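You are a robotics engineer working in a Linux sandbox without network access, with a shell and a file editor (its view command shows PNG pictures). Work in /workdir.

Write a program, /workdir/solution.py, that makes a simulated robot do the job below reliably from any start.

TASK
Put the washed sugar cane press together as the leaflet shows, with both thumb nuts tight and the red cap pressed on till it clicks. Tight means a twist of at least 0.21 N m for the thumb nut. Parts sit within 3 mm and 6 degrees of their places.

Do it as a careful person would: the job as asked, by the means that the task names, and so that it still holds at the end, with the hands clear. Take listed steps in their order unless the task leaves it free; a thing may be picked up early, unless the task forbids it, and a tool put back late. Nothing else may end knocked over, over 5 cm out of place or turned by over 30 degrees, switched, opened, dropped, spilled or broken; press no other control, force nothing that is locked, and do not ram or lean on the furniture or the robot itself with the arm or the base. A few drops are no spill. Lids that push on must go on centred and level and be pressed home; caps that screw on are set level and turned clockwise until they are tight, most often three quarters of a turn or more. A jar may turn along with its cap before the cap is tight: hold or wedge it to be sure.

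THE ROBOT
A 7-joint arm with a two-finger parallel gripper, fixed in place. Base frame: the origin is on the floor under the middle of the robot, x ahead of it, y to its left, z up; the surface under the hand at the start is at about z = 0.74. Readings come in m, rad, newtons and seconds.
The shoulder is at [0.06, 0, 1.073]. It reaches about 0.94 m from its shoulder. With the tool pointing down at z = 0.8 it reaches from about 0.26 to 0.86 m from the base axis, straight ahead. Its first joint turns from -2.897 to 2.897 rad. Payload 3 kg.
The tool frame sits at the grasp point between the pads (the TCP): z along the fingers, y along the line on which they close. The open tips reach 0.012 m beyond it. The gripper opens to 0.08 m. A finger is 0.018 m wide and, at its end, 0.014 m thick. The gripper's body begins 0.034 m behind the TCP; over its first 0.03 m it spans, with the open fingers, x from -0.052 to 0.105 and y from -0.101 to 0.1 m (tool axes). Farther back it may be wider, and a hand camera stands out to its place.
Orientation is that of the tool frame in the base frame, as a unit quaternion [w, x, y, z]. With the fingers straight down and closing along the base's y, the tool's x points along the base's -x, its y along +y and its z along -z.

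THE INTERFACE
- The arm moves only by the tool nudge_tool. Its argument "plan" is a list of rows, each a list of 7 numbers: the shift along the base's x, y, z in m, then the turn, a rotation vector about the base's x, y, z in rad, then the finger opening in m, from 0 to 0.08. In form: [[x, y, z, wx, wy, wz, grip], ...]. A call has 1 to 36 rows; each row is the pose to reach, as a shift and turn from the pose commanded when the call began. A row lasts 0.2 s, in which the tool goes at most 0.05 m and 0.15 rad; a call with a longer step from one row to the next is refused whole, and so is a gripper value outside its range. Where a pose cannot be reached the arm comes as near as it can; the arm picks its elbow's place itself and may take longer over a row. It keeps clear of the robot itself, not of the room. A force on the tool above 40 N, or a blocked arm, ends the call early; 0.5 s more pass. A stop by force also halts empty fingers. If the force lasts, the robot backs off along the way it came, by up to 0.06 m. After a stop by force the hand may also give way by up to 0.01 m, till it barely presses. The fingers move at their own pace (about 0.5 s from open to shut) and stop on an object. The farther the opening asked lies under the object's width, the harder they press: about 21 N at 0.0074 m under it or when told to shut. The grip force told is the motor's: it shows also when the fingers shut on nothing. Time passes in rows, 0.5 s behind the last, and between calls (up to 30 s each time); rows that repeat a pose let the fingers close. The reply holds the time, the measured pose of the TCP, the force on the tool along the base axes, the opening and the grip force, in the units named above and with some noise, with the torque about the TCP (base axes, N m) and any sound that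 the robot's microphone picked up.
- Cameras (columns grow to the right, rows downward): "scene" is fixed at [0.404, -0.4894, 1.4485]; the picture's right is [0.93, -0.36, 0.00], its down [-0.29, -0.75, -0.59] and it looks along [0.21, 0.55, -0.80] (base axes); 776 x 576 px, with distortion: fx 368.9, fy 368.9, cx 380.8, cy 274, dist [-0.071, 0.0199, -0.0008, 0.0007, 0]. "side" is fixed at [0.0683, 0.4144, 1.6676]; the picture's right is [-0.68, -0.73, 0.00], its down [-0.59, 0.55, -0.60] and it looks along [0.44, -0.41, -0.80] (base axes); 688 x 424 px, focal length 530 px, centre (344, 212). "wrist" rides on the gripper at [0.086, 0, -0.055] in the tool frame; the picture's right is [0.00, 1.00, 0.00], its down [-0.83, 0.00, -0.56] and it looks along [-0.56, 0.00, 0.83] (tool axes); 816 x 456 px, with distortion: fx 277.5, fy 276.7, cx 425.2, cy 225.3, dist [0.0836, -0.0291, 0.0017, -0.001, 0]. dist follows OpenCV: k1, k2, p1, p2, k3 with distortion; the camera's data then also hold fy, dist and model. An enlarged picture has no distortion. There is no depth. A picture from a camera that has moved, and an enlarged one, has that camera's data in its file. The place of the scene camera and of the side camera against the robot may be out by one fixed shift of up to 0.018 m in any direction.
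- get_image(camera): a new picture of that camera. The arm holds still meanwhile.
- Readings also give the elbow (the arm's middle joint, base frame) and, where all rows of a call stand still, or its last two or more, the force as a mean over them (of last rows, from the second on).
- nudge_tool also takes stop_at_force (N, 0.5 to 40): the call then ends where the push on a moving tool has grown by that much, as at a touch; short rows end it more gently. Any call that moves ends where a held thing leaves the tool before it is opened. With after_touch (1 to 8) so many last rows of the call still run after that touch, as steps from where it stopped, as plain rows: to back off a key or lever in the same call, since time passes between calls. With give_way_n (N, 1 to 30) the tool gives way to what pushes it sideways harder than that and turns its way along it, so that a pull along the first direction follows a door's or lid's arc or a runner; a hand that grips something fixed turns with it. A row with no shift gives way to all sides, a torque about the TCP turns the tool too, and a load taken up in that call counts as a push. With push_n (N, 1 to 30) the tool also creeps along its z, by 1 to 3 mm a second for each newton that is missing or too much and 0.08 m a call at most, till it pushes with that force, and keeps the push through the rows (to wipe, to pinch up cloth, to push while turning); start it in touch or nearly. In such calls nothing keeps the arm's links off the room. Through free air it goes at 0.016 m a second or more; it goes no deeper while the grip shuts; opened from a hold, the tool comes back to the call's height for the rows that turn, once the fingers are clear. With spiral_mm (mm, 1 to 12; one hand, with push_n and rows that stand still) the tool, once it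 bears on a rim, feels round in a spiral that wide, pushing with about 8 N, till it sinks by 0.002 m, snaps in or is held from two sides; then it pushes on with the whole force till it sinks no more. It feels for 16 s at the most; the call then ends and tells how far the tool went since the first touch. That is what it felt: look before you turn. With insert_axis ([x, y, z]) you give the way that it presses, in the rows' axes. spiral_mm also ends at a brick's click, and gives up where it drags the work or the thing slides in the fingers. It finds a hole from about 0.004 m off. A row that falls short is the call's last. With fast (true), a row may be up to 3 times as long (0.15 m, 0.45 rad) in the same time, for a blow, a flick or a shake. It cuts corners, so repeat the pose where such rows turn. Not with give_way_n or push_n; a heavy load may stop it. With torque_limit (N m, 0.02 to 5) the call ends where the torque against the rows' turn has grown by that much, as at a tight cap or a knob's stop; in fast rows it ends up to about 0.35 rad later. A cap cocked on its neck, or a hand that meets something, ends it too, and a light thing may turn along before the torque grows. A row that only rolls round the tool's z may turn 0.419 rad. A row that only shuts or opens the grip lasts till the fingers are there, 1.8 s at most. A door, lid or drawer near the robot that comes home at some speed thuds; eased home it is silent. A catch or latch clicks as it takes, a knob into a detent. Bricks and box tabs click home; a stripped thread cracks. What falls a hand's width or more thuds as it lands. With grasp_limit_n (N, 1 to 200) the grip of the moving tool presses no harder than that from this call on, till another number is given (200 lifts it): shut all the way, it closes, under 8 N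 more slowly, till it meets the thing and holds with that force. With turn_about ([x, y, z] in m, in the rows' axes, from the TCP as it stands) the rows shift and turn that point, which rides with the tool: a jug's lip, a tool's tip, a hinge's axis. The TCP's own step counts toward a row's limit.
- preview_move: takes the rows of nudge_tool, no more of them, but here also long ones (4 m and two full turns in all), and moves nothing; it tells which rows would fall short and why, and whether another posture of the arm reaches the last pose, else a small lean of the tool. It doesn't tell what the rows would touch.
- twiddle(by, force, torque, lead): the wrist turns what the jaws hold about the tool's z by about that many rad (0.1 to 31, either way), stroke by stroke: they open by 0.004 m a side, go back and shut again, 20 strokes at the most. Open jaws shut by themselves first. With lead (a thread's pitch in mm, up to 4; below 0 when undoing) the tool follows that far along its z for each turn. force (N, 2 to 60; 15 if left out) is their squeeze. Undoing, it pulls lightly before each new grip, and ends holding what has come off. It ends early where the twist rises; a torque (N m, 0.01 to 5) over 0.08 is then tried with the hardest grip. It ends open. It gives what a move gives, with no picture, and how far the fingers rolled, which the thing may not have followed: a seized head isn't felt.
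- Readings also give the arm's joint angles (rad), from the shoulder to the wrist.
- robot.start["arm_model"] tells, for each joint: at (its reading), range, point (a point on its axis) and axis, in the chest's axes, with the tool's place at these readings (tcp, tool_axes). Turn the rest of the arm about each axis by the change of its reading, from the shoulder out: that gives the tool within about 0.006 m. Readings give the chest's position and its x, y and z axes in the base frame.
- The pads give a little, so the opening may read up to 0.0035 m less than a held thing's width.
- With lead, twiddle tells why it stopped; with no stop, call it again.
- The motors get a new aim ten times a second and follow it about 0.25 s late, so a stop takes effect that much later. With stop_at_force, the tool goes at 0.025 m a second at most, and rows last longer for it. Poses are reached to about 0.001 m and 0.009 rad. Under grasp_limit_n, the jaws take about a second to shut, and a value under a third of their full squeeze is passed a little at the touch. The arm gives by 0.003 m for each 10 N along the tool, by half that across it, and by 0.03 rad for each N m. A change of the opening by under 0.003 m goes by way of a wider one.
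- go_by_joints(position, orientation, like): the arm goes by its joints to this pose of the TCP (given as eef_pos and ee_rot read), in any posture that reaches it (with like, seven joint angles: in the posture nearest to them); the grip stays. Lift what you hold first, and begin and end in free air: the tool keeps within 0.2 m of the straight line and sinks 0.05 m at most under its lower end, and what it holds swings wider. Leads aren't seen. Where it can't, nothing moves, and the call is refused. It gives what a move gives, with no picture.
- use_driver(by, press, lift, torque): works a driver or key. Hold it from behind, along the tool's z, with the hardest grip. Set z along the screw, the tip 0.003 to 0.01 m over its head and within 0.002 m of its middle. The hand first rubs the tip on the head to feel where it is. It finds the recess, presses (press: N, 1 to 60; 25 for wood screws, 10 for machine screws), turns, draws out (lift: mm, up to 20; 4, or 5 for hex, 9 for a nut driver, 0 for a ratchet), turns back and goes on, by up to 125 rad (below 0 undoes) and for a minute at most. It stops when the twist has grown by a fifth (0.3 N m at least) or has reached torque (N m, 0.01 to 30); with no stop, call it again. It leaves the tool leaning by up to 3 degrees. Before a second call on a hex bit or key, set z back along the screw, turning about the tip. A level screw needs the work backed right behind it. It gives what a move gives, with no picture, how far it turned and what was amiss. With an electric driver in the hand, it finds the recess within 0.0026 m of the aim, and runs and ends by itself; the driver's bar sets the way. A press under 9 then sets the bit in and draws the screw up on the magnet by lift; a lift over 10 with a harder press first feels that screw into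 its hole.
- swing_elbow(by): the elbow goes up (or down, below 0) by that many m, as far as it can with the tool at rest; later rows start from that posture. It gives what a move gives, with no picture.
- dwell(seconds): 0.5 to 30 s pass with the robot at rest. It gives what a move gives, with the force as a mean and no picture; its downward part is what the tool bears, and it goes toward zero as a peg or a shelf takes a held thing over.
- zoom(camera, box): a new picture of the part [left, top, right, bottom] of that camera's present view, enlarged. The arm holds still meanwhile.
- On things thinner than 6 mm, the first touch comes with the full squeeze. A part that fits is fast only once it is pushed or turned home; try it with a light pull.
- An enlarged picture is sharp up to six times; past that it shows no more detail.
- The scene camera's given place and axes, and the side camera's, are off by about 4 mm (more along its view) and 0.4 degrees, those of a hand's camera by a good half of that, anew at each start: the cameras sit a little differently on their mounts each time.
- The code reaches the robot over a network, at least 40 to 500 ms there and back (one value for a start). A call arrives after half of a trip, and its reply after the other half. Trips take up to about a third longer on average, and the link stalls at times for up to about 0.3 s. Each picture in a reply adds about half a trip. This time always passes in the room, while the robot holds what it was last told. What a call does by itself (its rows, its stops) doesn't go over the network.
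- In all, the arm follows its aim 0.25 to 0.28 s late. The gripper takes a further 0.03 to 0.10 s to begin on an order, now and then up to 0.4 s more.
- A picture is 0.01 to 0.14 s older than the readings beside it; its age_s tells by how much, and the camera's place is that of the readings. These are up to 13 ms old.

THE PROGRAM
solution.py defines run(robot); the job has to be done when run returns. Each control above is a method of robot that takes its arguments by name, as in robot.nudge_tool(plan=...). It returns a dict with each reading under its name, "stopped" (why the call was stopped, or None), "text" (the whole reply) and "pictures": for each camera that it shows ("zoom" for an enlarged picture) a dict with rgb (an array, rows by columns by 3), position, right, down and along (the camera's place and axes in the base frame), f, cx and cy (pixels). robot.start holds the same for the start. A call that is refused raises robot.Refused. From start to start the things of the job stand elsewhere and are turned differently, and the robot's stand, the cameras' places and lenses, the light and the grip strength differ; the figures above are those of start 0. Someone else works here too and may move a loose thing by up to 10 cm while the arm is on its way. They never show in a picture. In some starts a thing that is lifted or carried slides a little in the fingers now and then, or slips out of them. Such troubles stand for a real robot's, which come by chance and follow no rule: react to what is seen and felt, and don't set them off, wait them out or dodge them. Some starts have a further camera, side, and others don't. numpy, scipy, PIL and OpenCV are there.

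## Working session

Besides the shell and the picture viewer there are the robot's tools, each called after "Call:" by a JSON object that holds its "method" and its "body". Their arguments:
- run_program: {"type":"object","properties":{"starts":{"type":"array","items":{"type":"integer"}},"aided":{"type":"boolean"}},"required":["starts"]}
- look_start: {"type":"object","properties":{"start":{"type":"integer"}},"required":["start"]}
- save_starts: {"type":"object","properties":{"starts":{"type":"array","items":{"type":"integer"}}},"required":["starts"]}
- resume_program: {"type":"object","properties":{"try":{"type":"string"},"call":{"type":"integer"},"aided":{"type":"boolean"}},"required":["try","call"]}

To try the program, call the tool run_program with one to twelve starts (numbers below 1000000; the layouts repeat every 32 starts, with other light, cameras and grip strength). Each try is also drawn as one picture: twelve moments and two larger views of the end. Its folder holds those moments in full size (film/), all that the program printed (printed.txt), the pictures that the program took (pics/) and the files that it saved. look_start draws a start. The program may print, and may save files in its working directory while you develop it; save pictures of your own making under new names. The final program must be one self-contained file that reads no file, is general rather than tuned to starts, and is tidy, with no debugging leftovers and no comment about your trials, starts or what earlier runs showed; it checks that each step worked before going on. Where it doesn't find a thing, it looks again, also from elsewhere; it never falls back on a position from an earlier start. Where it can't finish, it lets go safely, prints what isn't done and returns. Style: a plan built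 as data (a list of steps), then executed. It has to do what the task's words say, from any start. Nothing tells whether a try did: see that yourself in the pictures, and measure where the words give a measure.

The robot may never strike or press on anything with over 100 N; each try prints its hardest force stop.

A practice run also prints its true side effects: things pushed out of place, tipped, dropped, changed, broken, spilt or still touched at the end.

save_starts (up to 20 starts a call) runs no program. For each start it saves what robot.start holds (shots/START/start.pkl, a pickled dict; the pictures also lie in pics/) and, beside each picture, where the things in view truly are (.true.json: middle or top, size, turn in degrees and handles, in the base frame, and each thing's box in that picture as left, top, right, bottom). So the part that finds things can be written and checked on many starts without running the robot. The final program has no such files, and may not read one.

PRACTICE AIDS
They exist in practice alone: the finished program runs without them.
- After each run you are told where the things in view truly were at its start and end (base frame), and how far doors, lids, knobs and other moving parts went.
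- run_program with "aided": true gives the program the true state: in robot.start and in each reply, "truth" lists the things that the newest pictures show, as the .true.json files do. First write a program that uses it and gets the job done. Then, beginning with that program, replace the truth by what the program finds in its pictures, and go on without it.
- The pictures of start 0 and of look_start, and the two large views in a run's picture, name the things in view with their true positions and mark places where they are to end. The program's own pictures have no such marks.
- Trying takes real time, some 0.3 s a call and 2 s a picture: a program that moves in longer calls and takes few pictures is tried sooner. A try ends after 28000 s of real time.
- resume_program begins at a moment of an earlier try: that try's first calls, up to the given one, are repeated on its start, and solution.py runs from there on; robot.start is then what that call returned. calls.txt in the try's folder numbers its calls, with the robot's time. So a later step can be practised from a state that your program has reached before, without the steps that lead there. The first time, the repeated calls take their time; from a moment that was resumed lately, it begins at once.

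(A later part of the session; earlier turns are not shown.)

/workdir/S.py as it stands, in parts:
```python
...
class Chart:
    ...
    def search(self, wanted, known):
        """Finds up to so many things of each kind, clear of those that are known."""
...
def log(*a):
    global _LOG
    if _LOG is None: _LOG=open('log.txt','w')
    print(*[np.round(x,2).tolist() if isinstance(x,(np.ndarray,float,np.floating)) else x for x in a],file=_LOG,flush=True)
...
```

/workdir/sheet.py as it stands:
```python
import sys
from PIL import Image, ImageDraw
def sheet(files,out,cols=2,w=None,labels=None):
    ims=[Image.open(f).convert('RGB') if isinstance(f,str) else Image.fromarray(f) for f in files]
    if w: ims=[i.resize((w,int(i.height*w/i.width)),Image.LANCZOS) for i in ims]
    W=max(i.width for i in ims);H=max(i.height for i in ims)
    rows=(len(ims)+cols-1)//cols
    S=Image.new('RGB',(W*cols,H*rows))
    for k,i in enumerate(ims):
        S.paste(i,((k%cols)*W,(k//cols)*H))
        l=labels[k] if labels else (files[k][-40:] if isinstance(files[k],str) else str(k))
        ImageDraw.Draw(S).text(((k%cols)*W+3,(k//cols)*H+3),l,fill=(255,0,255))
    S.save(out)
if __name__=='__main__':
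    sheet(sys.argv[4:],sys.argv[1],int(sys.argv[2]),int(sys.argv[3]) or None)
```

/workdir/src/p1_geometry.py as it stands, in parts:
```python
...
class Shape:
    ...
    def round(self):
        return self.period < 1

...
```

```bash
cd /workdir; sed -n 290,306p src/p6_job.py; cat src/p4_arm.py; cat src/dev.py
```

```text
            # One picture tells a small thing's distance less well than the grasp does.
            slid = pose((along + 0.67 * sideways) * tool[:3, 2]) @ start
            place = refine(shape, slid, [view], (0, 0, 2, 0, 0, spin), (1, 0.7, 0.5), tool, screens)[0]
            log('   kept', tool[:3, :3].T @ (place - start)[:3, 3])  #D
        self.hold = inv(place) @ tool
        return True

    def measure_shaft(self, step):
        """The heading of a corner of the hexagon on a roller's shaft."""
        shape = SHAPES["long shaft" if step.at == FRONT else "short shaft"]
        start = self.press.place @ upright(*step.at, z=46)
        top, fits = carry(start, shape.cloud), []
        screens = screens_of(thing for thing in self.things if thing.fixed and thing.kind == "gear")
        places = grid_of(start, start, span(1.5, 0.5), span(1.5, 0.5), span(1, 1),
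                         [turn(z=yaw * DEG) for yaw in span(30, 3)])
        for facing in (0, 70, -70):
            self.go_to_look([viewpoint(top.mean(axis=0), azimuth(start) + facing * DEG, 26 * DEG, 110)])


# ---------------------------------------------------------------- the arm

DOWN = turn(y=np.pi)
ROLL_MIDDLE, ROLL_SWING = 45 * DEG, 159 * DEG
SHORT = "it fell short"


def azimuth(place):
    return heading(place[:3, 3] - SHOULDER)


def posture(tool):
    """A tool pose as the arm feels it: its lean (outward frame) and its roll from the outward line."""
    axes = turn(z=-azimuth(tool)) @ tool @ DOWN
    sideways = np.cross((0, 0, 1), axes[:3, 2])
    lean = unit(sideways) * tilt(axes)
    roll = heading((turn(*-lean) @ axes)[:3, 0])
    return lean, ROLL_MIDDLE + wrap(roll - ROLL_MIDDLE)


def wrist(tool):
    axis, outward = tool[:3, 2], turn(z=azimuth(tool))[:3, 0]
    return tool[:3, 3] - 207 * axis - 88 * unit(outward - axis * (outward @ axis))


def stretch(tool):
    return norm(wrist(tool) - SHOULDER)


def reachable(tool):
    lean, roll = posture(tool)
    return 228 < stretch(tool) < 711 and abs(roll - ROLL_MIDDLE) < ROLL_SWING - 0.5 * abs(lean[0])


def awkward(tool):
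    """A cost that grows with a sideways lean and toward the limits of the wrist's roll and of the reach."""
    lean, roll = posture(tool)
    return (lean[0] / 0.6) ** 2 + ((roll - ROLL_MIDDLE) / ROLL_SWING) ** 4 + (max(stretch(tool) - 690, 0) / 12) ** 2


def within_reach(tool):
    excess = stretch(tool) - np.clip(stretch(tool), 228, 711)
    return pose(-excess * unit(wrist(tool) - SHOULDER) * (1, 1, 0)) @ tool


def between(start, end):
    """Poses from start to end, a row apart, that roll the way the wrist allows and keep off the stand."""
    (lean0, roll0), (lean1, roll1) = posture(start), posture(end)
    swing = abs(roll1 - roll0 + wrap(azimuth(end) - azimuth(start))) + norm(lean1 - lean0)
    count = int(max(norm(end[:3, 3] - start[:3, 3]) / 32, swing / 0.125)) + 1
    nearest = min(320, *(norm((each[:3, 3] - SHOULDER)[:2]) for each in (start, end)))
    poses = []
    for share in np.arange(1, count + 1) / count:
        place = start[:3, 3] + share * (end[:3, 3] - start[:3, 3])
        outward = (place - SHOULDER)[:2]
        place[:2] = SHOULDER[:2] + unit(outward) * max(norm(outward), nearest)
        poses.append(pose(place) @ turn(z=heading(outward)) @ turn(*(lean0 + share * (lean1 - lean0)))
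                     @ turn(z=roll0 + share * (roll1 - roll0)) @ DOWN)
    return poses


def viewpoint(target, facing, slant, distance):
    """The tool's pose at which the camera looks at a target, by slant from straight down."""
    aim = turn(z=facing) @ turn(y=-slant) @ DOWN
    tool = turn(z=facing) @ turn(y=26 * DEG - slant) @ DOWN
    return pose(target - distance * aim[:3, 2] - tool[:3, :3] @ MOUNT[:3, 3]) @ tool


class Arm:
    """The robot's controls, in the frame in which the hand camera reports its place."""

    def __init__(self, robot):
        self.robot = robot
        self.fix = np.eye(4)
        self.reply = robot.start
        self.sounds = ""
        self.opening = 80.0
        self.wide = View(robot.start["pictures"]["wrist"])
        self.skew = np.zeros(3)
        self.skew = (self.wide.reported @ inv(MOUNT) - self.tool)[:3, 3]
        self.aim = self.tool

    @property
    def tool(self):
        w, x, y, z = self.reply["ee_rot"]
        return pose(1000 * np.array(self.reply["eef_pos"]) - TABLE + self.skew,
                    Rotation.from_quat((x, y, z, w)).as_matrix())

    @property
    def gap(self):
        return 1000 * self.reply["grip_width"]

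    @property
    def heard_click(self):
        return "snap" in self.sounds or "click" in self.sounds

    def call(self, control, **arguments):
        self.reply = getattr(self.robot, control)(**arguments)
        self.sounds += "".join(row for row in self.reply["text"].splitlines() if row.startswith("heard"))
        trace_call(self, control, arguments)  #D
        return self.reply["stopped"]

    def follow(self, poses, opening=None, **options):
        """Go through the poses. Gives the reason if the arm was stopped on its way."""
        self.opening = self.opening if opening is None else float(np.clip(opening, 0, 80))
        poses = self.spaced(poses)
        while poses:
            rows = []
            for target in poses[:36]:
                rotation = turn_between(self.aim, target)
                if norm(rotation) > 2.9:
                    break
                rows.append([*((target - self.aim)[:3, 3] / 1000).tolist(), *rotation.tolist(),
                             self.opening / 1000])
            stopped = self.call("nudge_tool", plan=rows, **options)
            self.aim, poses = poses[len(rows) - 1], poses[len(rows):]
            if stopped or "push_n" in options or norm((self.tool - self.aim)[:3, 3]) > 6 \
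                    or norm(turn_between(self.tool, self.aim)) > 0.06:
                self.aim = self.tool
                return stopped or (None if "push_n" in options else SHORT)
        return None

    def spaced(self, poses):
        """The poses, with more put in where a step would be too long for one row."""
        last, result = self.aim, []
        for target in poses:
            move, rotation = (target - last)[:3, 3], turn_between(last, target)
            count = int(max(norm(move) / 48, norm(rotation) / 0.145)) + 1
            result += [pose(last[:3, 3] + k / count * move, turn(*k / count * rotation)[:3, :3] @ last[:3, :3])
                       for k in range(1, count + 1)]
            last = target
        return result

    def grip(self, opening):
        return self.follow([self.aim] * 3, opening)

    def settle(self, target, within, point=np.eye(4)):
        """Work off the sideways miss that the joints' friction leaves, for a point that rides with the tool."""
        for _ in range(4):
            miss = ((target - self.tool) @ point)[:2, 3]
            if norm(miss) < within:
                break
            self.follow([shift(*0.8 * miss) @ self.aim] * 2)

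    @property
    def winding(self):
        """How far the first and third joints have turned against each other."""
        return abs(self.reply["joint angles"][2])

    def unwind(self):
        """Bring the elbow back over the line from the shoulder to the hand."""
        if self.winding > 1.2:
            self.follow([within_reach(shift(z=max(360 - self.aim[2, 3], 0)) @ self.aim)])
            joints = self.reply["joint angles"]
            like = [float(azimuth(self.tool)), 0.0, 0.0, joints[3], 0.0, joints[5], joints[6]]
            with suppress(self.robot.Refused):
                self.call("go_by_joints", position=list(self.reply["eef_pos"]),
                          orientation=list(self.reply["ee_rot"]), like=like)
            self.aim = self.tool
        elif self.winding > 0.5:
            self.call("swing_elbow", by=0.2)

    def picture(self, camera="wrist"):
        picture = self.robot.get_image(camera=camera)["pictures"][camera]
        trace_picture(self, picture)  #D
        return View(picture, self.fix, self.gap) if camera == "wrist" else View(picture)

    def zoom(self, points, border=8.0):
        """An enlarged picture of the hand camera that shows these points and border mm around them."""
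        self.wide.pose = self.tool @ MOUNT @ self.fix
        pixels = self.wide.project(points)
        middle = np.clip((pixels.min(axis=0) + pixels.max(axis=0)) / 2, 20, self.wide.size - 20)
        half = np.ptp(pixels, axis=0) / 2 + border * self.wide.scale(points.mean(axis=0))
        half = np.maximum(half, self.wide.size / 12)
        box = [*np.maximum(middle - half, 0), *np.minimum(middle + half, self.wide.size)]
        picture = self.robot.zoom(camera="wrist", box=[round(side) for side in box])["pictures"]["zoom"]
        trace_picture(self, picture)  #D
        return View(picture, self.fix, self.gap)
import os, pickle, time, traceback, base64
_LOG=None; _T0=time.time(); _STATE={'calls':0,'pics':0,'fits':0,'from':0}; RESUME=None; STOP_AT=99; MAXT=8
def log(*a):
    global _LOG
    if _LOG is None: _LOG=open('log.txt','w')
    print(*[np.round(x,2).tolist() if isinstance(x,(np.ndarray,float,np.floating)) else x for x in a],file=_LOG,flush=True)
def ps(m):
    return '(%.1f %.1f %.1f yaw %.1f tilt %.1f)'%(*m[:3,3],np.degrees(heading(m[:3,0])),np.degrees(tilt(m)))
def ts(m):
    l,r=posture(m); return '(%.1f %.1f %.1f roll %.1f lean %.1f,%.1f)'%(*m[:3,3],np.degrees(r),*np.degrees(l[:2]))
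def trace_call(arm,control,args):
    _STATE['calls']+=1; r=arm.reply
    known=('t:','eef_pos','ee_rot','ft_','grip_width','grasp_force','joint','elbow','chest','mean force','truth','stops so far')
    extra=[l for l in r['text'].splitlines() if not l.startswith(known)]
    a=' '.join(str(len(v)) if k=='plan' else '%s=%s'%(k[:5],np.round(v,3)) for k,v in args.items())
    log('   #%d t%.0f %s'%(_STATE['calls'],r['t'],control[:2]),a,ts(arm.tool),'w%.1f'%arm.gap+(' G%.0f'%r['grasp_force'] if r['grasp_force']>3 else ''),'F%.0f,%.0f,%.1f'%tuple(r['ft_force']),'T%.2f,%.2f,%.2f'%tuple(r['ft_torque']),'q%.1f,%.1f,%.1f'%tuple(np.array(r['joint angles'])[[0,2,6]]),(' | '.join(extra) or r['stopped'] or '').split('; the commanded')[0].replace('the force on the tool changed by as much as was asked','force'))
def trace_picture(arm,picture):
    _STATE['calls']+=1; _STATE['pics']+=1
    d=(View(picture).reported@inv(MOUNT)-arm.tool)[:3,3]
    if 0.3<norm(d)<50: log('   skew',d)
def trace_fit(name,view,shape,start,place,support,frame=None):
    _STATE['fits']+=1; n=_STATE['fits']
    frame=np.eye(4) if frame is None else frame; R=frame[:3,:3].T
    log('  fit%d %s %.2f'%(n,name,support),'d',R@(place-start)[:3,3],'rot',np.degrees(R@turn_between(start,place)).round(1),ps(place) if name=='inspect' else '')
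    im=cv2.cvtColor(view.rgb,cv2.COLOR_RGB2BGR)
    for p in view.project(carry(place,sighted(shape,place,view)[:,:3])):
        cv2.circle(im,(int(p[0]*16),int(p[1]*16)),16,(0,0,255),-1,cv2.LINE_AA,4)
    cv2.imwrite('fit%03d.jpg'%n,im)
    keep('fit%03d'%n,dict(name=name,rgb=cv2.imencode('.jpg',view.rgb,[1,97])[1],view={k:v for k,v in vars(view).items() if k in('reported','pose','focal','centre','lens','size')},kind=[k for k in SHAPES if SHAPES[k] is shape][0],start=start,place=place,frame=frame,gap=_STATE['job'].arm.gap,things=[(t.kind,t.place,t.fixed) for t in _STATE['job'].things]))
def keep(name,obj):
    pickle.dump(obj,open(name+'.pkl','wb'))
OFFERS=[]
def trace_offer(offer,free):
    OFFERS.append((offer,free))
def resume(job):
    _STATE['job']=job
    if RESUME is None: return False
    s=pickle.loads(base64.b64decode(RESUME)); job.things=[Thing(*t) for t in s['things']]; job.press=job.things[0]
    a=job.arm; a.fix,a.skew,a.opening=s['fix'],s['skew'],s['opening']; a.aim=a.tool; _STATE['from']=s['index']; _STATE['calls']=s['calls']
    return True
def skip(job,step):
    i=[k for k,s in enumerate(PLAN) if s is step][0]
    if i>=STOP_AT: raise SystemExit('stop')
    a=job.arm; keep('state%02d'%i,dict(things=[(t.kind,t.place,t.fixed) for t in job.things],fix=a.fix,skew=a.skew,opening=a.opening,index=i,calls=_STATE['calls']))
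    log('STEP',i,step.kind,step.at,'after call',_STATE['calls'],'real %.0f'%(time.time()-_T0))
    return False
def trace_survey(job,views):
    keep('survey%d'%job.surveys,dict(press=job.press.place,things=[(t.kind,t.place,t.fixed) for t in job.things],views=[dict(rgb=cv2.imencode('.png',v.rgb)[1],view={k:x for k,x in vars(v).items() if k in('reported','pose','focal','centre','lens','size')},gap=80) for v in views]))
    log('  found','; '.join('%s %d,%d%s'%(t.kind[:7],*t.place[:2,3],' L' if tilt(t.place)>0.2 else '') for t in job.things if not t.fixed))
def trace_scene(job):
    _STATE['trouble']=n=_STATE.get('trouble',0)+1
    for c in ('wrist','scene'): cv2.imwrite('trouble%d_%s.jpg'%(n,c),job.arm.picture(c).rgb[...,::-1])
    if n>MAXT: raise SystemExit('too many troubles')
HUNTS=[]
def trace_hunt(chart,fits,known):
    HUNTS.append(fits)
    if 'job' not in _STATE: return
    _STATE['hunts']=n=_STATE.get('hunts',0)+1; fits=sorted(fits[1:],key=lambda f:-f[0])
    log('  hunt%d'%n,*['%s %.2f %s'%(t.kind,m,ps(t.place)) for m,t in fits[:2]])
    keep('hunt%d'%n,dict(frame=chart.frame,cells=(chart.cells[0,0],chart.cells[-1,-1]),known=[(t.kind,t.place,t.fixed) for t in known],fits=[(m,t.kind,t.place) for m,t in fits],views=[dict(rgb=cv2.imencode('.png',v.rgb)[1],view={k:x for k,x in vars(v).items() if k in('reported','pose','focal','centre','lens','size')},gap=80) for v in chart.views]))
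    if fits: cv2.imwrite('hunt%d.jpg'%n,overlay(chart.views,fits[0][1]))
def overlay(views,t,size=260):
    out=[]
    for v in views:
        c=carry(t.place,t.shape.middle[None])[0]; k=size/(2.9*t.shape.size*v.scale(c)); p0=v.project(c)
        im=cv2.warpAffine(cv2.cvtColor(v.rgb,cv2.COLOR_RGB2BGR),np.array([[k,0,size/2-k*p0[0]],[0,k,size/2-k*p0[1]]]),(size,size),flags=cv2.INTER_CUBIC)
        for p in (v.project(carry(t.place,sighted(t.shape,t.place,v)[:,:3]))-p0)*k+size/2: cv2.circle(im,(int(p[0]*16),int(p[1]*16)),14,(0,0,255),-1,cv2.LINE_AA,4)
        out.append(im)
    return np.hstack(out)
```

```bash
cd /workdir; cat > tmp/n1.py <<'EOF'
import glob,re,pickle,numpy as np,sys
rows=[]
for f in sorted(glob.glob('runs/02[1-4]_start*/log.txt'))+sorted(glob.glob('runs/018_start*/log.txt')):
    L=[l for l in open(f) if 'skew' not in l]
    for i,l in enumerate(L):
        m=re.match(r' height ([\d.]+) 133$',l)
        if m and i+1<len(L) and ' tw ' in L[i+1]:
            p=lambda s:np.array(list(map(float,re.search(r'\(([-\d.]+) ([-\d.]+) ([-\d.]+) roll',s).groups())))
            tw=[x for x in L[i+1:i+12] if ' tw ' in x]
            last=[x for x in tw if 'torque asked' in x]
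            F=re.search(r' F(\S+)',L[i-1]).group(1)
            ns=sum(1 for x in L[i-7:i] if re.search(r'nu 2 \(',x))
            rows.append((float(m.group(1)),f.split('/')[1],np.round(p(L[i-1])-p(L[i-2]),1).tolist(),np.round((p(last[0])-p(L[i-1])),1).tolist() if last else None,len(tw),F,L[i-1].strip()[-30:]))
rows.sort()
print(len(rows)); h=np.array([r[0] for r in rows]); print(np.percentile(h,[0,5,25,50,75,95,100]))
for r in rows[:6]+rows[-16:]: print(r)
EOF
python3 tmp/n1.py
```

```text
120
[133.03   133.987  140.38   140.64   140.8925 141.132  142.48  ]
(133.03, '023_start134', [0.0, 0.0, 0.0], [0.3, 0.3, 0.7], 1, '-1,-0,2.1', '-0.02,-0.20,0.05 q0.1,0.0,-1.5')
(133.5, '018_start72', [0.0, 0.0, -0.1], None, 7, '-1,-1,2.3', '-0.06,0.03,0.01 q-0.4,0.1,-0.2')
(133.51, '018_start72', [-0.2, 0.0, 0.0], None, 7, '1,1,3.8', '-0.02,0.02,0.03 q-0.4,0.1,-0.2')
(133.64, '018_start72', [-0.5, -0.9, -11.5], None, 7, '1,1,-0.4', '.03,-0.01,-0.03 q-0.6,0.3,-0.2')
(133.69, '018_start72', [0.0, 0.0, 0.0], None, 7, '-0,0,2.3', '-0.01,0.00,0.01 q-0.4,0.0,-0.5')
(133.93, '018_start72', [0.0, 0.0, 0.0], None, 7, '-2,-2,2.2', '.04,0.00,-0.01 q-0.2,-0.2,-0.3')
(141.02, '021_start27', [-0.2, -0.7, -3.1], [1.0, 0.2, -4.3], 3, '1,1,0.1', '2,-1.5 stopped in row 7: force')
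(141.02, '022_start97', [0.1, 0.5, -4.8], [0.8, 0.7, -6.2], 3, '1,0,0.5', '3,-0.3 stopped in row 7: force')
(141.04, '021_start24', [-0.5, 0.9, -4.2], [0.5, -0.7, -4.0], 5, '-0,1,-0.4', '2,-1.7 stopped in row 6: force')
(141.04, '021_start28', [0.1, -0.4, -4.5], [-1.0, -0.4, -6.9], 3, '-1,1,0.4', '5,-1.9 stopped in row 7: force')
(141.04, '023_start137', [-0.1, -0.8, -4.3], [2.3, -0.4, -5.6], 3, '-0,0,0.0', '2,-0.1 stopped in row 7: force')
(141.05, '023_start134', [0.0, 0.5, -3.9], None, 7, '-1,0,0.6', '3,-0.4 stopped in row 6: force')
(141.06, '021_start29', [0.4, 0.4, -5.0], [0.3, 0.5, -6.9], 3, '-1,-0,0.2', '1,-0.0 stopped in row 7: force')
(141.08, '023_start139', [0.4, 0.2, -4.2], [-0.6, -0.3, -5.7], 4, '1,1,0.5', '3,-0.2 stopped in row 5: force')
(141.08, '024_start141', [0.4, -0.9, -3.5], [-1.9, 1.1, -4.5], 4, '-0,0,-0.3', '.1,0.4 stopped in row 7: force')
(141.13, '018_start75', [-0.2, -0.2, -4.4], [0.3, 0.8, -6.9], 3, '0,-1,-1.2', '1,-0.7 stopped in row 5: force')
(141.17, '024_start145', [-0.3, 0.2, -3.8], [0.4, 0.2, -6.2], 3, '0,0,0.4', '.4,0.2 stopped in row 6: force')
(141.3, '021_start23', [0.0, 0.0, -3.5], [1.0, 0.5, -7.9], 3, '-0,0,0.3', '.1,0.3 stopped in row 6: force')
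(141.38, '018_start75', [1.1, 0.5, -3.6], [-0.5, 0.3, -6.9], 3, '2,2,-1.1', '4,-1.1 stopped in row 6: force')
(141.39, '018_start78', [-0.2, -0.4, -3.3], [0.9, 1.1, -6.3], 3, '0,1,-0.3', '.1,0.1 stopped in row 6: force')
(141.97, '018_start65', [0.6, -1.5, -1.6], [-0.7, 0.2, -4.8], 3, '0,0,-0.3', 'dings are from after the stop)')
(142.48, '024_start145', [0.6, -0.6, -3.6], None, 7, '-1,-1,-0.4', '4,-1.9 stopped in row 8: force')
```

```bash
cd /workdir; python3 sheet.py tmp/a.png 2 700 runs/024_start145/fit033.jpg runs/024_start145/fit034.jpg runs/024_start145/trouble2_wrist.jpg runs/024_start145/trouble2_scene.jpg; grep -n "twiddle" runs/024_start145/calls.txt | head -3 | cut -c1-600
```

```text
261:261 585.6 s twiddle
262:262 606.7 s twiddle
263:263 608.8 s twiddle
```

View /workdir/tmp/a.png

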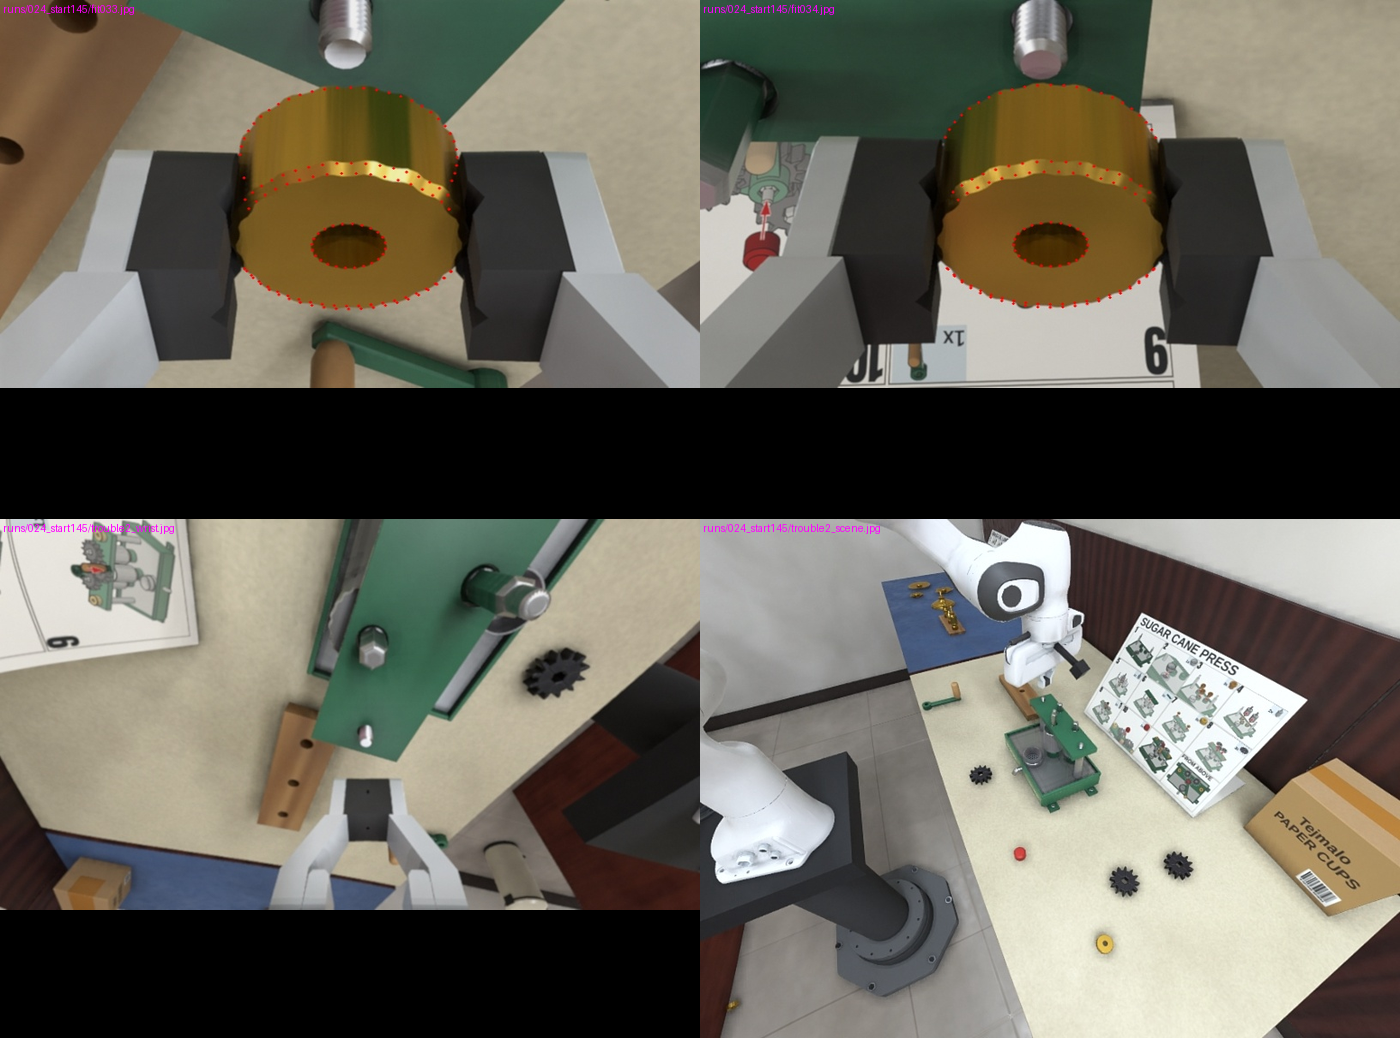

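```bash
cd /workdir; awk '/STEP 13/,0' runs/024_start154/log.txt | grep -v skew | grep -v "^   #.* nu [0-9]* (.*w79.*q[-0-9.,]* $" | cut -c1-215 | head -150
```

```text
STEP 13 crank (-16.1, 0.0) after call 314 real 1694
  fit48 shaft 0.91 d [0.25, -0.32, -0.8] rot [0.0, 0.0, 3.5] 
 grip crank (259.8 401.6 14.0 roll 83.3 lean 0.0,-0.0) [0.0, 0.0, 14.0] 46 1.03 False
   #317 t1334 nu 20 (259.3 401.8 145.3 roll 83.4 lean -0.2,0.2) w46.2 F-1,-1,0.1 T-0.01,0.01,-0.01 q0.6,0.5,-1.4 
  fit49 inspect 0.83 d [-0.86, 0.05, 0.0] rot [0.0, 0.0, -0.0] (258.9 401.7 0.0 yaw -53.2 tilt 0.0)
   rivals crank 0.83
 grip crank (258.9 401.7 14.0 roll 83.2 lean 0.0,-0.0) [0.0, 0.0, 14.0] 46 1.03 False
   #319 t1336 nu 1 (258.5 402.2 145.7 roll 83.2 lean -0.2,0.2) w46.2 F1,0,0.2 T-0.03,0.00,0.00 q0.6,0.5,-1.4 
   #320 t1340 nu 3 stop_=8 (257.1 400.6 76.9 roll 83.2 lean -0.2,0.2) w46.2 F1,0,-0.1 T-0.03,0.04,0.01 q0.7,0.4,-1.2 
   #321 t1341 nu 2 (259.1 402.1 76.8 roll 83.2 lean -0.2,0.2) w46.2 F0,-1,-0.6 T-0.02,0.00,-0.03 q0.7,0.4,-1.2 
   #322 t1345 nu 16 stop_=6 (260.6 402.9 14.4 roll 83.4 lean -0.2,0.2) w46.2 F-0,-0,-0.7 T-0.01,0.01,0.03 q0.8,0.2,-1.1 
   #323 t1346 nu 3 (260.5 402.9 14.5 roll 83.4 lean -0.2,0.2) w27.1 G22 F0,-0,0.5 T-0.03,0.00,-0.02 q0.8,0.2,-1.1 
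   #324 t1349 nu 16 (396.1 403.4 166.3 roll 66.5 lean -0.1,0.2) w0.4 G17 F1,-2,0.9 T0.19,0.12,-0.05 q0.6,0.3,-1.1 stopped in row 10: the held thing left the tool
TROUBLE the crank slipped out of the fingers
   #327 t1352 nu 1 (394.6 404.9 209.0 roll 66.2 lean -0.0,0.2) w0.4 G16 F1,-0,0.4 T0.01,0.02,0.02 q0.6,0.3,-1.1 
  hunt1 crank 0.52 (299.2 462.0 14.9 yaw -78.9 tilt 92.1) crank 0.52 (453.0 325.3 60.0 yaw -39.5 tilt 82.4)
   #342 t1417 sw by=0.2 (111.4 638.6 316.9 roll -15.3 lean 4.3,15.4) w79.9 F0,1,-0.1 T0.01,0.00,-0.03 q1.3,0.2,0.3 out of reach, approached as far as the arm can: row 1
  found carton 1069,333; leaflet 652,569 L; holder 325,651; crank 300,461 L; cap 521,155
  hunt2 crank 0.45 (334.1 385.9 15.7 yaw 100.7 tilt 106.1) crank 0.43 (302.7 435.7 13.5 yaw -79.1 tilt 75.7)
  fit50 shaft 0.96 d [0.17, -0.24, -0.28] rot [0.0, 0.0, 2.9] 
 grip crank (274.4 472.4 14.2 roll -54.8 lean 3.9,1.2) [96.0, -8.46, 41.92] 29 5.14 (184.1 454.0 25.8 yaw -39.3 tilt 106.1)
   #359 t1504 nu 14 (272.7 474.6 145.7 roll -55.2 lean 4.0,1.2) w28.7 F-2,-1,-0.9 T0.02,0.00,0.01 q0.9,0.2,0.9 
   #360 t1505 nu 1 (272.7 474.6 145.6 roll -55.2 lean 4.0,1.2) w28.7 F-0,-0,-0.2 T0.06,-0.04,0.00 q0.9,0.2,0.9 
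   #361 t1510 nu 4 stop_=8 (272.3 471.8 44.6 roll -55.1 lean 4.0,1.2) w28.7 F0,-0,-1.3 T-0.05,0.03,0.01 q1.0,0.1,0.9 
   #362 t1511 nu 2 (274.5 472.3 45.0 roll -54.8 lean 4.0,1.3) w28.7 F-0,-1,0.6 T0.01,0.03,-0.02 q1.0,0.1,0.9 
   #363 t1513 nu 8 stop_=6 (273.8 474.3 14.5 roll -54.9 lean 4.0,1.2) w28.7 F-0,-0,-0.8 T0.00,0.00,0.01 q1.0,0.1,0.9 
   #364 t1515 nu 3 (273.8 474.2 14.6 roll -54.9 lean 4.0,1.2) w0.0 G15 F-1,0,-0.1 T0.02,0.00,-0.04 q1.0,0.1,0.9 
   #365 t1517 nu 3 (273.8 474.2 14.6 roll -54.9 lean 4.0,1.2) w28.8 F-0,0,1.0 T0.00,0.02,-0.02 q1.0,0.1,0.9 
TROUBLE the fingers did not close on the crank
   #368 t1519 nu 5 (274.8 473.8 211.3 roll -54.8 lean 4.0,1.3) w28.8 F0,0,0.3 T-0.01,0.00,-0.03 q0.9,0.2,0.9 
   #369 t1525 nu 23 (522.4 372.8 300.9 roll 93.6 lean -1.8,0.1) w80.0 F0,1,-0.3 T-0.01,0.01,0.00 q0.6,0.1,-1.6 
   #371 t1530 nu 18 (468.0 376.1 301.2 roll -0.1 lean 0.2,1.8) w80.0 F0,-0,-0.4 T-0.02,0.00,-0.01 q0.7,0.1,0.0 
   #373 t1534 nu 16 (462.4 419.4 301.4 roll -73.6 lean 1.8,0.3) w80.0 F0,0,-1.3 T0.02,0.01,0.00 q0.7,0.1,1.3 
  hunt3 crank 0.52 (418.5 356.8 50.2 yaw 124.0 tilt 105.3) crank 0.51 (454.1 324.6 52.3 yaw -40.8 tilt 82.8)
   #375 t1570 nu 21 (730.1 14.4 318.4 roll 18.9 lean -5.3,15.1) w80.0 F0,-1,0.3 T-0.02,0.02,0.00 q0.2,-0.2,-0.4 
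   #377 t1574 nu 14 (548.0 197.2 317.9 roll -2.1 lean 0.6,16.0) w80.0 F-0,-0,0.3 T0.00,0.01,0.02 q0.5,-0.1,0.0 
   #379 t1578 nu 14 (361.8 382.5 317.7 roll -32.1 lean 8.5,13.6) w80.0 F0,-1,-0.1 T0.00,0.00,-0.04 q0.7,0.1,0.5 
   #381 t1582 nu 14 (179.0 566.9 316.9 roll -58.3 lean 13.7,8.2) w80.0 F-0,-0,0.2 T0.01,0.01,-0.02 q0.9,0.4,0.9 
   #383 t1585 nu 11 (286.6 698.9 312.3 roll -51.9 lean 6.3,4.7) w80.0 F0,0,-0.6 T0.02,-0.01,0.04 q1.1,0.2,0.9 
   #385 t1590 nu 14 (512.3 532.0 317.5 roll -29.9 lean 8.1,13.6) w80.0 F-0,-1,-0.5 T0.00,0.02,0.00 q0.7,0.2,0.5 
   #387 t1593 nu 13 (654.2 331.6 312.8 roll -9.2 lean 1.3,7.8) w80.0 F-0,0,-0.3 T0.00,0.00,-0.01 q0.4,0.1,0.2 
   #389 t1597 nu 13 (797.4 133.5 305.8 roll 9.7 lean 0.1,0.1) w80.0 F1,-0,0.4 T-0.02,0.04,-0.02 q0.2,0.0,-0.2 
  found carton 1069,333; leaflet 652,569 L; holder 325,651; crank 286,451 L; cap 521,155
   #391 t1618 nu 23 (319.6 411.1 164.3 roll -61.3 lean 1.9,0.7) w80.0 F-0,-0,0.6 T0.02,-0.02,0.01 q0.7,0.3,1.1 
   #393 t1622 nu 18 (328.8 402.9 163.7 roll 30.2 lean -0.6,1.7) w80.0 F-0,0,-0.4 T0.02,0.00,-0.01 q0.6,0.4,-0.5 
   #395 t1627 nu 18 (337.7 411.3 163.2 roll 120.6 lean -1.9,-1.1) w80.0 F0,-0,0.6 T0.03,-0.01,0.03 q0.4,0.5,-2.0 
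  hunt4 crank 0.57 (300.5 460.3 14.4 yaw -76.5 tilt 87.8) crank 0.57 (300.7 460.4 14.2 yaw -76.3 tilt 85.5)
   #397 t1659 sw by=0.2 (337.7 411.3 163.2 roll 120.6 lean -1.9,-1.1) w80.0 F0,0,-0.3 T-0.01,-0.03,-0.01 q0.4,0.5,-2.0 out of reach, approached as far as the arm can: row 1
   #398 t1665 nu 25 (531.1 432.4 197.4 roll -0.1 lean -0.0,-0.1) w80.0 F0,0,-0.2 T0.01,0.00,0.02 q0.6,0.1,0.0 
  fit51 shaft 0.90 d [0.06, -0.14, -0.62] rot [0.0, 0.0, 1.7] 
 grip crank (365.6 377.0 16.9 roll -37.8 lean -4.3,-9.3) [96.0, -5.91, 43.96] 39 5.46 (184.1 454.0 14.8 yaw 43.4 tilt 90.0)
   #400 t1670 nu 11 (363.4 378.0 145.1 roll -37.9 lean -4.0,-9.3) w38.7 F0,1,-0.4 T0.01,0.02,-0.01 q0.8,0.1,0.9 
   #401 t1671 nu 1 (363.4 378.0 145.1 roll -37.9 lean -4.0,-9.3) w38.7 F0,1,0.7 T-0.02,-0.03,-0.02 q0.8,0.1,0.9 
   #402 t1676 nu 4 stop_=8 (362.7 377.9 46.4 roll -37.9 lean -4.0,-9.3) w38.7 F0,-1,-0.2 T0.01,-0.01,0.00 q0.9,-0.1,1.0 
   #403 t1677 nu 2 (365.4 377.7 46.7 roll -37.7 lean -4.0,-9.3) w38.7 F0,1,0.5 T0.00,-0.01,0.02 q0.9,-0.1,1.0 
   #404 t1679 nu 8 stop_=6 (365.9 376.6 16.8 roll -37.5 lean -3.9,-9.3) w38.7 F0,-0,0.8 T-0.01,0.00,0.02 q1.0,-0.1,1.1 
   #405 t1681 nu 3 (365.8 376.7 16.9 roll -37.6 lean -3.9,-9.3) w21.1 G22 F-1,0,-0.1 T-0.03,0.06,-0.03 q1.0,-0.1,1.1 
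   #406 t1687 nu 25 (221.6 553.8 60.1 roll 59.5 lean 10.0,-2.7) w21.1 G22 F0,0,-0.3 T0.00,0.06,0.02 q0.5,0.7,-0.7 
   twins 0.87
  fit52 hold 0.87 d [5.01, -0.56, -3.91] rot [0.0, 14.6, -0.7] 
   #408 t1689 nu 3 (220.9 555.5 67.0 roll 58.7 lean 22.5,-10.2) w21.1 G22 F1,0,-0.6 T0.04,0.03,-0.01 q0.3,0.9,-0.9 
   #409 t1691 nu 8 stop_=5 (221.6 553.6 30.8 roll 58.8 lean 22.5,-10.2) w21.1 G22 F1,1,-0.5 T0.04,0.01,0.01 q0.3,0.8,-0.9 
   #410 t1694 nu 15 stop_=3 (219.9 554.5 24.6 roll 58.5 lean 22.5,-9.9) w21.1 G22 F0,0,0.4 T-0.08,0.03,-0.01 q0.3,0.8,-0.9 stopped in row 9: force
   #411 t1695 nu 2 (219.9 554.5 24.6 roll 58.5 lean 22.5,-9.9) w34.5 F-0,1,-0.3 T0.00,0.06,-0.01 q0.3,0.8,-0.9 
   #412 t1697 nu 3 (219.6 554.7 59.8 roll 58.4 lean 22.4,-10.2) w34.5 F0,1,1.1 T0.00,0.02,0.00 q0.3,0.9,-0.9 
   #413 t1699 sw by=0.2 (219.9 555.1 60.1 roll 58.5 lean 22.5,-10.2) w34.5 F-0,1,-0.8 T0.00,-0.04,0.01 q0.9,0.4,-1.7 out of reach, approached as far as the arm can: row 1
  hunt5 crank 0.41 (171.6 459.5 14.2 yaw 35.3 tilt 81.6) crank 0.40 (192.8 472.3 11.8 yaw 39.5 tilt 80.1)
TROUBLE the crank is not where it was seen
  hunt6 crank 0.51 (453.2 325.2 59.7 yaw -39.4 tilt 82.3) crank 0.51 (418.2 355.3 49.5 yaw 123.6 tilt 114.5)
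  found carton 1069,332; leaflet 652,569 L; holder 325,651; crank 172,354 L; cap 521,155
   #450 t1850 sw by=0.2 (147.5 401.3 165.6 roll -0.0 lean -0.3,2.0) w79.9 F0,-0,0.5 T-0.01,0.00,0.01 q0.8,0.6,-0.1 out of reach, approached as far as the arm can: row 1
  hunt7 crank 0.27 (193.7 497.9 11.6 yaw -136.9 tilt 94.6) crank 0.19 (196.0 498.2 10.2 yaw -130.6 tilt 87.2)
   #453 t1873 sw by=0.2 (140.4 408.2 164.9 roll -71.2 lean 1.7,1.1) w79.9 F0,0,0.2 T-0.02,-0.02,-0.02 q0.7,0.7,1.1 out of reach, approached as far as the arm can: row 1
  fit53 shaft 0.94 d [-0.22, -0.3, -0.11] rot [0.0, 0.0, 1.7] 
 grip crank (554.1 296.5 69.1 roll 19.4 lean 10.3,-25.7) [96.0, -5.64, 42.95] 39 7.12 (198.2 439.9 13.9 yaw 20.6 tilt 82.3)
   #456 t1883 nu 10 (553.5 297.1 145.4 roll 19.3 lean 9.9,-25.8) w39.4 F-0,1,-0.9 T0.00,0.01,0.01 q-0.0,0.6,-0.7 
   #457 t1884 nu 1 (553.4 297.1 145.5 roll 19.2 lean 9.9,-25.8) w39.4 F-1,-1,-0.4 T-0.03,-0.01,0.02 q-0.0,0.6,-0.7 
   #458 t1887 nu 3 stop_=8 (553.7 297.3 95.4 roll 19.2 lean 9.9,-25.8) w39.4 F-0,0,0.9 T0.00,-0.03,0.01 q0.0,0.5,-0.7 
   #459 t1888 nu 2 (554.2 296.1 95.6 roll 19.3 lean 9.9,-25.8) w39.4 F-0,-0,0.4 T-0.01,0.02,0.00 q0.0,0.5,-0.7 
   #460 t1890 nu 7 stop_=6 (554.7 295.9 69.5 roll 19.3 lean 10.0,-25.8) w39.4 F1,0,0.4 T0.02,-0.02,0.03 q0.0,0.5,-0.7 
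   #461 t1892 nu 3 (554.7 295.9 69.5 roll 19.3 lean 10.0,-25.8) w0.1 G16 F-1,0,-0.2 T0.01,0.00,0.00 q0.0,0.5,-0.7 
   #462 t1893 nu 3 (554.7 295.9 69.5 roll 19.3 lean 10.0,-25.8) w39.1 F0,-0,-0.3 T0.03,0.00,0.01 q0.0,0.5,-0.7 
TROUBLE the fingers did not close on the crank
   #465 t1896 nu 3 (555.5 296.4 208.4 roll 19.2 lean 9.9,-25.8) w39.1 F0,-1,0.3 T0.05,-0.03,0.02 q-0.2,0.7,-0.7 
   #466 t1897 sw by=0.2 (555.5 297.1 208.7 roll 19.3 lean 9.9,-25.8) w39.1 F0,0,-0.2 T0.03,0.00,-0.02 q-0.2,0.7,-0.7 out of reach, approached as far as the arm can: row 1
   #469 t1904 sw by=0.2 (524.7 371.6 303.1 roll 93.8 lean -1.9,-0.3) w79.8 F0,-0,-0.1 T-0.02,0.00,0.01 q-0.0,0.8,-1.5 out of reach, approached as far as the arm can: row 1
   #472 t1910 sw by=0.2 (471.2 374.8 303.1 roll -0.0 lean -0.4,2.0) w79.8 F-0,0,0.0 T0.03,0.02,-0.02 q0.1,0.7,0.1 out of reach, approached as far as the arm can: row 1
  hunt8 crank 0.61 (430.8 352.9 58.2 yaw 134.2 tilt 95.2) crank 0.50 (454.2 324.2 51.9 yaw -40.8 tilt 83.9)
   #475 t1945 sw by=0.2 (465.5 418.8 303.2 roll -73.5 lean 1.6,1.1) w79.8 F-0,-0,-0.7 T-0.01,0.01,0.01 q0.2,0.6,1.3 out of reach, approached as far as the arm can: row 1
   #480 t1956 sw by=0.2 (480.6 269.3 319.0 roll 37.3 lean -10.0,12.8) w79.8 F0,-0,1.2 T0.02,-0.01,-0.01 q0.0,0.6,-0.5 out of reach, approached as far as the arm can: row 1
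   #483 t1961 sw by=0.2 (296.4 451.8 318.6 roll 7.5 lean -2.5,15.8) w79.8 F-0,1,-0.1 T0.01,-0.03,0.02 q0.3,0.9,-0.1 out of reach, approached as far as the arm can: row 1
   #486 t1967 sw by=0.2 (113.9 636.7 318.6 roll -15.0 lean 3.8,15.7) w79.8 F0,0,-0.2 T0.00,0.02,-0.03 q1.1,0.5,0.4 out of reach, approached as far as the arm can: row 1
  found carton 1068,333; leaflet 653,569 L; holder 325,651; crank 209,356 L; cap 521,155
   #497 t2006 sw by=0.2 (222.6 302.3 165.7 roll -61.6 lean 1.7,1.4) w79.8 F-1,-1,-0.1 T-0.02,-0.03,-0.02 q0.9,0.2,1.0 out of reach, approached as far as the arm can: row 1
  fit54 shaft 0.92 d [0.18, -0.16, -0.69] rot [0.0, 0.0, 2.4] 
 grip crank (394.3 451.1 63.5 roll -9.8 lean -1.8,-24.8) [96.0, 5.2, 42.0] 39 6.93 (184.1 454.0 15.2 yaw 134.2 tilt 95.2)
   #504 t2040 nu 10 (395.4 451.4 146.2 roll -9.8 lean -2.2,-24.5) w38.9 F-0,-0,-0.5 T0.02,0.02,0.01 q1.2,-0.3,-0.0 
   #505 t2041 nu 1 (395.4 451.4 146.2 roll -9.8 lean -2.2,-24.5) w38.9 F0,1,-0.3 T-0.03,0.03,0.00 q1.2,-0.3,-0.0 
   #506 t2044 nu 3 stop_=8 (395.2 452.1 91.8 roll -9.8 lean -2.3,-24.5) w38.9 F1,0,0.2 T0.00,0.02,0.01 q1.1,-0.1,-0.1 
   #507 t2046 nu 2 (394.7 451.1 92.0 roll -9.8 lean -2.2,-24.5) w38.9 F-0,-0,0.7 T0.01,-0.04,-0.05 q1.1,-0.1,-0.1 
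   #508 t2048 nu 8 stop_=6 (393.1 450.7 64.0 roll -9.9 lean -2.4,-24.5) w38.9 F-0,0,0.3 T0.01,-0.02,-0.01 q1.0,-0.0,-0.1 
   #509 t2049 nu 3 (395.6 447.4 64.2 roll -9.9 lean -2.3,-24.9) w3.8 F-1,-0,0.1 T0.03,0.03,0.02 q1.0,-0.0,-0.1 stopped in row 1: the force on the tool passed its limit at 40 N (the readings are from after the stop)
   #510 t2051 nu 3 (395.5 447.5 64.2 roll -9.9 lean -2.4,-24.8) w38.5 F0,-1,-0.6 T0.03,0.00,-0.04 q1.0,-0.0,-0.1 
TROUBLE the fingers did not close on the crank
   #513 t2054 nu 4 (394.6 446.5 209.2 roll -9.9 lean -2.4,-24.8) w38.5 F-1,0,0.1 T-0.04,-0.04,-0.03 q1.5,-0.6,0.1 
   #514 t2055 sw by=0.2 (394.7 446.8 209.2 roll -9.9 lean -2.4,-24.8) w38.5 F0,-0,0.2 T-0.01,-0.04,0.00 q1.5,-0.5,0.1 out of reach, approached as far as the arm can: row 1
   #517 t2061 sw by=0.2 (461.8 412.7 302.4 roll -63.1 lean 1.7,0.9) w79.9 F0,0,0.6 T-0.03,0.00,0.03 q1.4,-0.7,1.0 out of reach, approached as far as the arm can: row 1
   #520 t2067 sw by=0.2 (487.4 365.6 302.5 roll 32.0 lean -1.0,1.6) w79.9 F-0,0,0.5 T0.01,0.04,0.02 q1.3,-0.6,-0.6 out of reach, approached as far as the arm can: row 1
  hunt9 crank 0.52 (418.6 355.4 50.5 yaw 124.1 tilt 114.0) crank 0.50 (557.2 295.6 56.5 yaw 44.9 tilt 99.3)
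   #523 t2103 sw by=0.2 (535.6 389.3 302.7 roll 123.0 lean -1.6,-1.0) w79.9 F0,0,0.8 T0.01,-0.01,-0.04 q1.2,-0.5,-2.2 out of reach, approached as far as the arm can: row 1
   #526 t2112 sw by=0.2 (731.5 14.4 316.2 roll 18.6 lean -5.3,15.1) w79.9 F0,-0,0.4 T0.02,0.01,-0.01 q0.3,-0.3,-0.4 out of reach, approached as far as the arm can: row 1
  found carton 1069,333; leaflet 652,569 L; holder 325,651; crank 251,513 L; cap 521,155
   #543 t2162 sw by=0.2 (285.2 564.8 163.7 roll 90.6 lean -2.0,-0.2) w79.9 F0,-0,0.3 T0.00,0.02,-0.04 q0.9,0.3,-1.4 out of reach, approached as far as the arm can: row 1
  fit55 shaft 0.89 d [0.26, -0.18, -0.64] rot [0.0, 0.0, 3.0] 
TROUBLE the hand finds no way to grip the crank
  hunt10 crank 0.64 (429.0 354.4 59.2 yaw 134.4 tilt 97.0) crank 0.50 (454.0 324.4 51.8 yaw -40.8 tilt 83.8)
  found carton 1069,332; leaflet 653,569 L; holder 325,651; cap 521,155
  fit56 shaft 0.89 d [0.14, -0.21, -0.67] rot [0.0, 0.0, 1.8] 
 grip crank (390.2 450.9 60.9 roll 170.7 lean -5.6,-32.5) [96.0, 6.89, 39.21] 39 8.8 (184.1 454.0 18.8 yaw -25.6 tilt 97.0)
   #577 t2297 nu 30 (403.3 448.8 152.2 roll 154.2 lean -4.8,-29.3) w39.3 F-0,0,-0.8 T0.01,-0.02,0.04 q0.6,0.1,-1.5 
   #578 t2299 nu 6 (390.2 451.1 146.3 roll 170.7 lean -5.7,-32.6) w39.3 F0,0,-0.8 T0.00,0.03,0.00 q0.8,0.0,-1.4 
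   #579 t2300 nu 1 (390.2 451.2 146.5 roll 170.7 lean -5.7,-32.6) w39.3 F0,-0,0.2 T0.00,-0.02,-0.01 q0.8,0.0,-1.4 
   #580 t2303 nu 3 stop_=8 (388.6 449.7 93.9 roll 170.7 lean -5.7,-32.6) w39.3 F-0,-0,0.3 T0.01,0.01,-0.04 q0.7,0.2,-1.0 
   #581 t2305 nu 2 (390.3 450.7 92.5 roll 170.7 lean -5.7,-32.6) w39.3 F0,-0,0.1 T-0.02,-0.02,0.00 q0.7,0.2,-1.0 
   #582 t2307 nu 8 stop_=6 (391.3 451.9 61.2 roll 170.8 lean -5.7,-32.6) w39.3 F-0,0,-0.1 T0.01,0.00,-0.01 q0.6,0.2,-0.9 
   #583 t2309 nu 3 (394.5 448.3 61.5 roll 171.2 lean -5.5,-32.6) w5.1 G22 F6,-11,1.5 T-0.27,-0.03,0.15 q0.6,0.2,-0.9 
   #584 t2311 nu 3 (394.5 448.3 61.5 roll 171.5 lean -5.4,-32.6) w39.0 F-0,-0,-0.2 T-0.01,0.03,0.02 q0.6,0.2,-0.9 
TROUBLE the fingers did not close on the crank
   #587 t2313 nu 4 (390.9 450.3 209.0 roll 171.0 lean -5.1,-32.3) w39.0 F0,0,-0.6 T0.06,-0.02,-0.01 q0.7,0.1,-2.1 
  hunt11 crank 0.52 (453.2 325.2 59.4 yaw -39.5 tilt 82.2) crank 0.51 (418.4 355.4 49.8 yaw 124.1 tilt 113.9)
  found carton 1069,333; leaflet 653,569 L; holder 325,651; cap 521,156
  fit57 shaft 0.91 d [-0.2, -0.32, -0.22] rot [0.0, 0.0, 2.2] 
 grip crank (568.9 269.3 73.0 roll 22.5 lean 15.3,-37.0) [124.6, -11.77, 32.4] 0 6.06 (418.5 354.0 59.4 yaw -39.5 tilt 82.2)
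   #613 t2421 nu 12 (567.2 268.9 146.3 roll 22.2 lean 15.0,-37.0) w0.0 G17 F-0,0,0.5 T-0.01,0.00,0.04 q-0.5,1.1,-1.3 
   #614 t2422 nu 1 (567.2 269.0 146.2 roll 22.2 lean 15.0,-37.0) w0.0 G17 F-0,-0,0.2 T0.02,-0.01,0.02 q-0.5,1.1,-1.3 
   #615 t2425 nu 3 stop_=8 (567.1 269.0 97.1 roll 22.2 lean 15.0,-37.0) w0.0 G18 F-0,-0,0.0 T0.01,0.05,-0.03 q-0.5,1.0,-1.3 
   #616 t2426 nu 2 (568.6 269.3 97.2 roll 22.2 lean 15.0,-36.9) w0.0 G18 F0,0,0.3 T0.00,0.02,0.02 q-0.5,1.0,-1.3 
   #617 t2428 nu 7 stop_=6 (570.0 269.9 71.8 roll 22.2 lean 15.0,-37.2) w0.0 G17 F-0,0,0.5 T-0.01,0.00,0.00 q-0.5,1.0,-1.3 
   #618 t2432 nu 16 stop_=15 (534.1 298.5 72.1 roll 17.9 lean 12.2,-38.0) w0.0 G17 F0,0,-0.3 T0.03,0.00,-0.01 q-0.4,1.0,-1.3 
   #619 t2434 nu 1 (538.0 295.3 72.1 roll 18.4 lean 12.6,-37.9) w0.0 G18 F0,-0,0.0 T0.01,0.02,0.00 q-0.4,1.0,-1.3 
   #620 t2435 nu 3 (538.8 294.7 209.9 roll 18.4 lean 12.4,-37.9) w0.0 G17 F1,0,-0.3 T0.02,0.02,0.04 q-0.6,1.3,-1.1 
   #621 t2437 nu 4 (540.4 295.7 359.5 roll 18.5 lean 12.5,-37.8) w0.0 G18 F0,-0,0.3 T0.00,-0.02,0.01 q-1.9,2.4,-0.6 
   #622 t2443 go posit=[0.54  0.295 1.099] orien=[ 0.309 -0.398  0.852  0.143] like=[ 0.552  0.     0.     2.459  0.     0.215 -0.604] (540.1 295.9 358.9 roll 18.7 lean 12.7,-37.8) w0.0 G17 F-0,-0,-0.4 T-0.01,0.01,-
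  hunt12 crank 0.48 (452.0 325.4 58.9 yaw -40.3 tilt 77.2) crank 0.45 (452.0 322.2 46.8 yaw -37.7 tilt 87.4)
 grip crank (562.6 260.4 62.4 roll 16.4 lean 2.8,-9.6) [125.84, -7.25, 24.18] 0 21.46 (420.9 357.9 58.9 yaw -40.3 tilt 77.2)
   #629 t2491 nu 18 (563.1 259.7 146.0 roll 16.3 lean 2.7,-9.5) w0.1 G17 F-1,-1,0.3 T0.01,-0.01,-0.04 q0.8,-0.3,-0.5 
   #630 t2492 nu 1 (563.1 259.8 146.1 roll 16.3 lean 2.7,-9.5) w0.1 G17 F0,0,0.5 T-0.02,-0.01,0.01 q0.8,-0.3,-0.5 
   #631 t2495 nu 3 stop_=8 (563.3 259.8 94.2 roll 16.2 lean 2.7,-9.5) w0.1 G18 F1,1,-0.2 T0.00,0.01,-0.01 q0.7,-0.2,-0.6 
   #632 t2497 nu 2 (562.2 260.4 94.1 roll 16.2 lean 2.6,-9.5) w0.1 G17 F-0,-0,0.5 T-0.03,0.01,0.00 q0.7,-0.2,-0.6 
   #633 t2499 nu 8 stop_=6 (562.6 260.5 62.6 roll 16.1 lean 2.6,-9.5) w0.1 G17 F0,0,-0.4 T0.00,0.01,0.00 q0.7,-0.2,-0.6 
```

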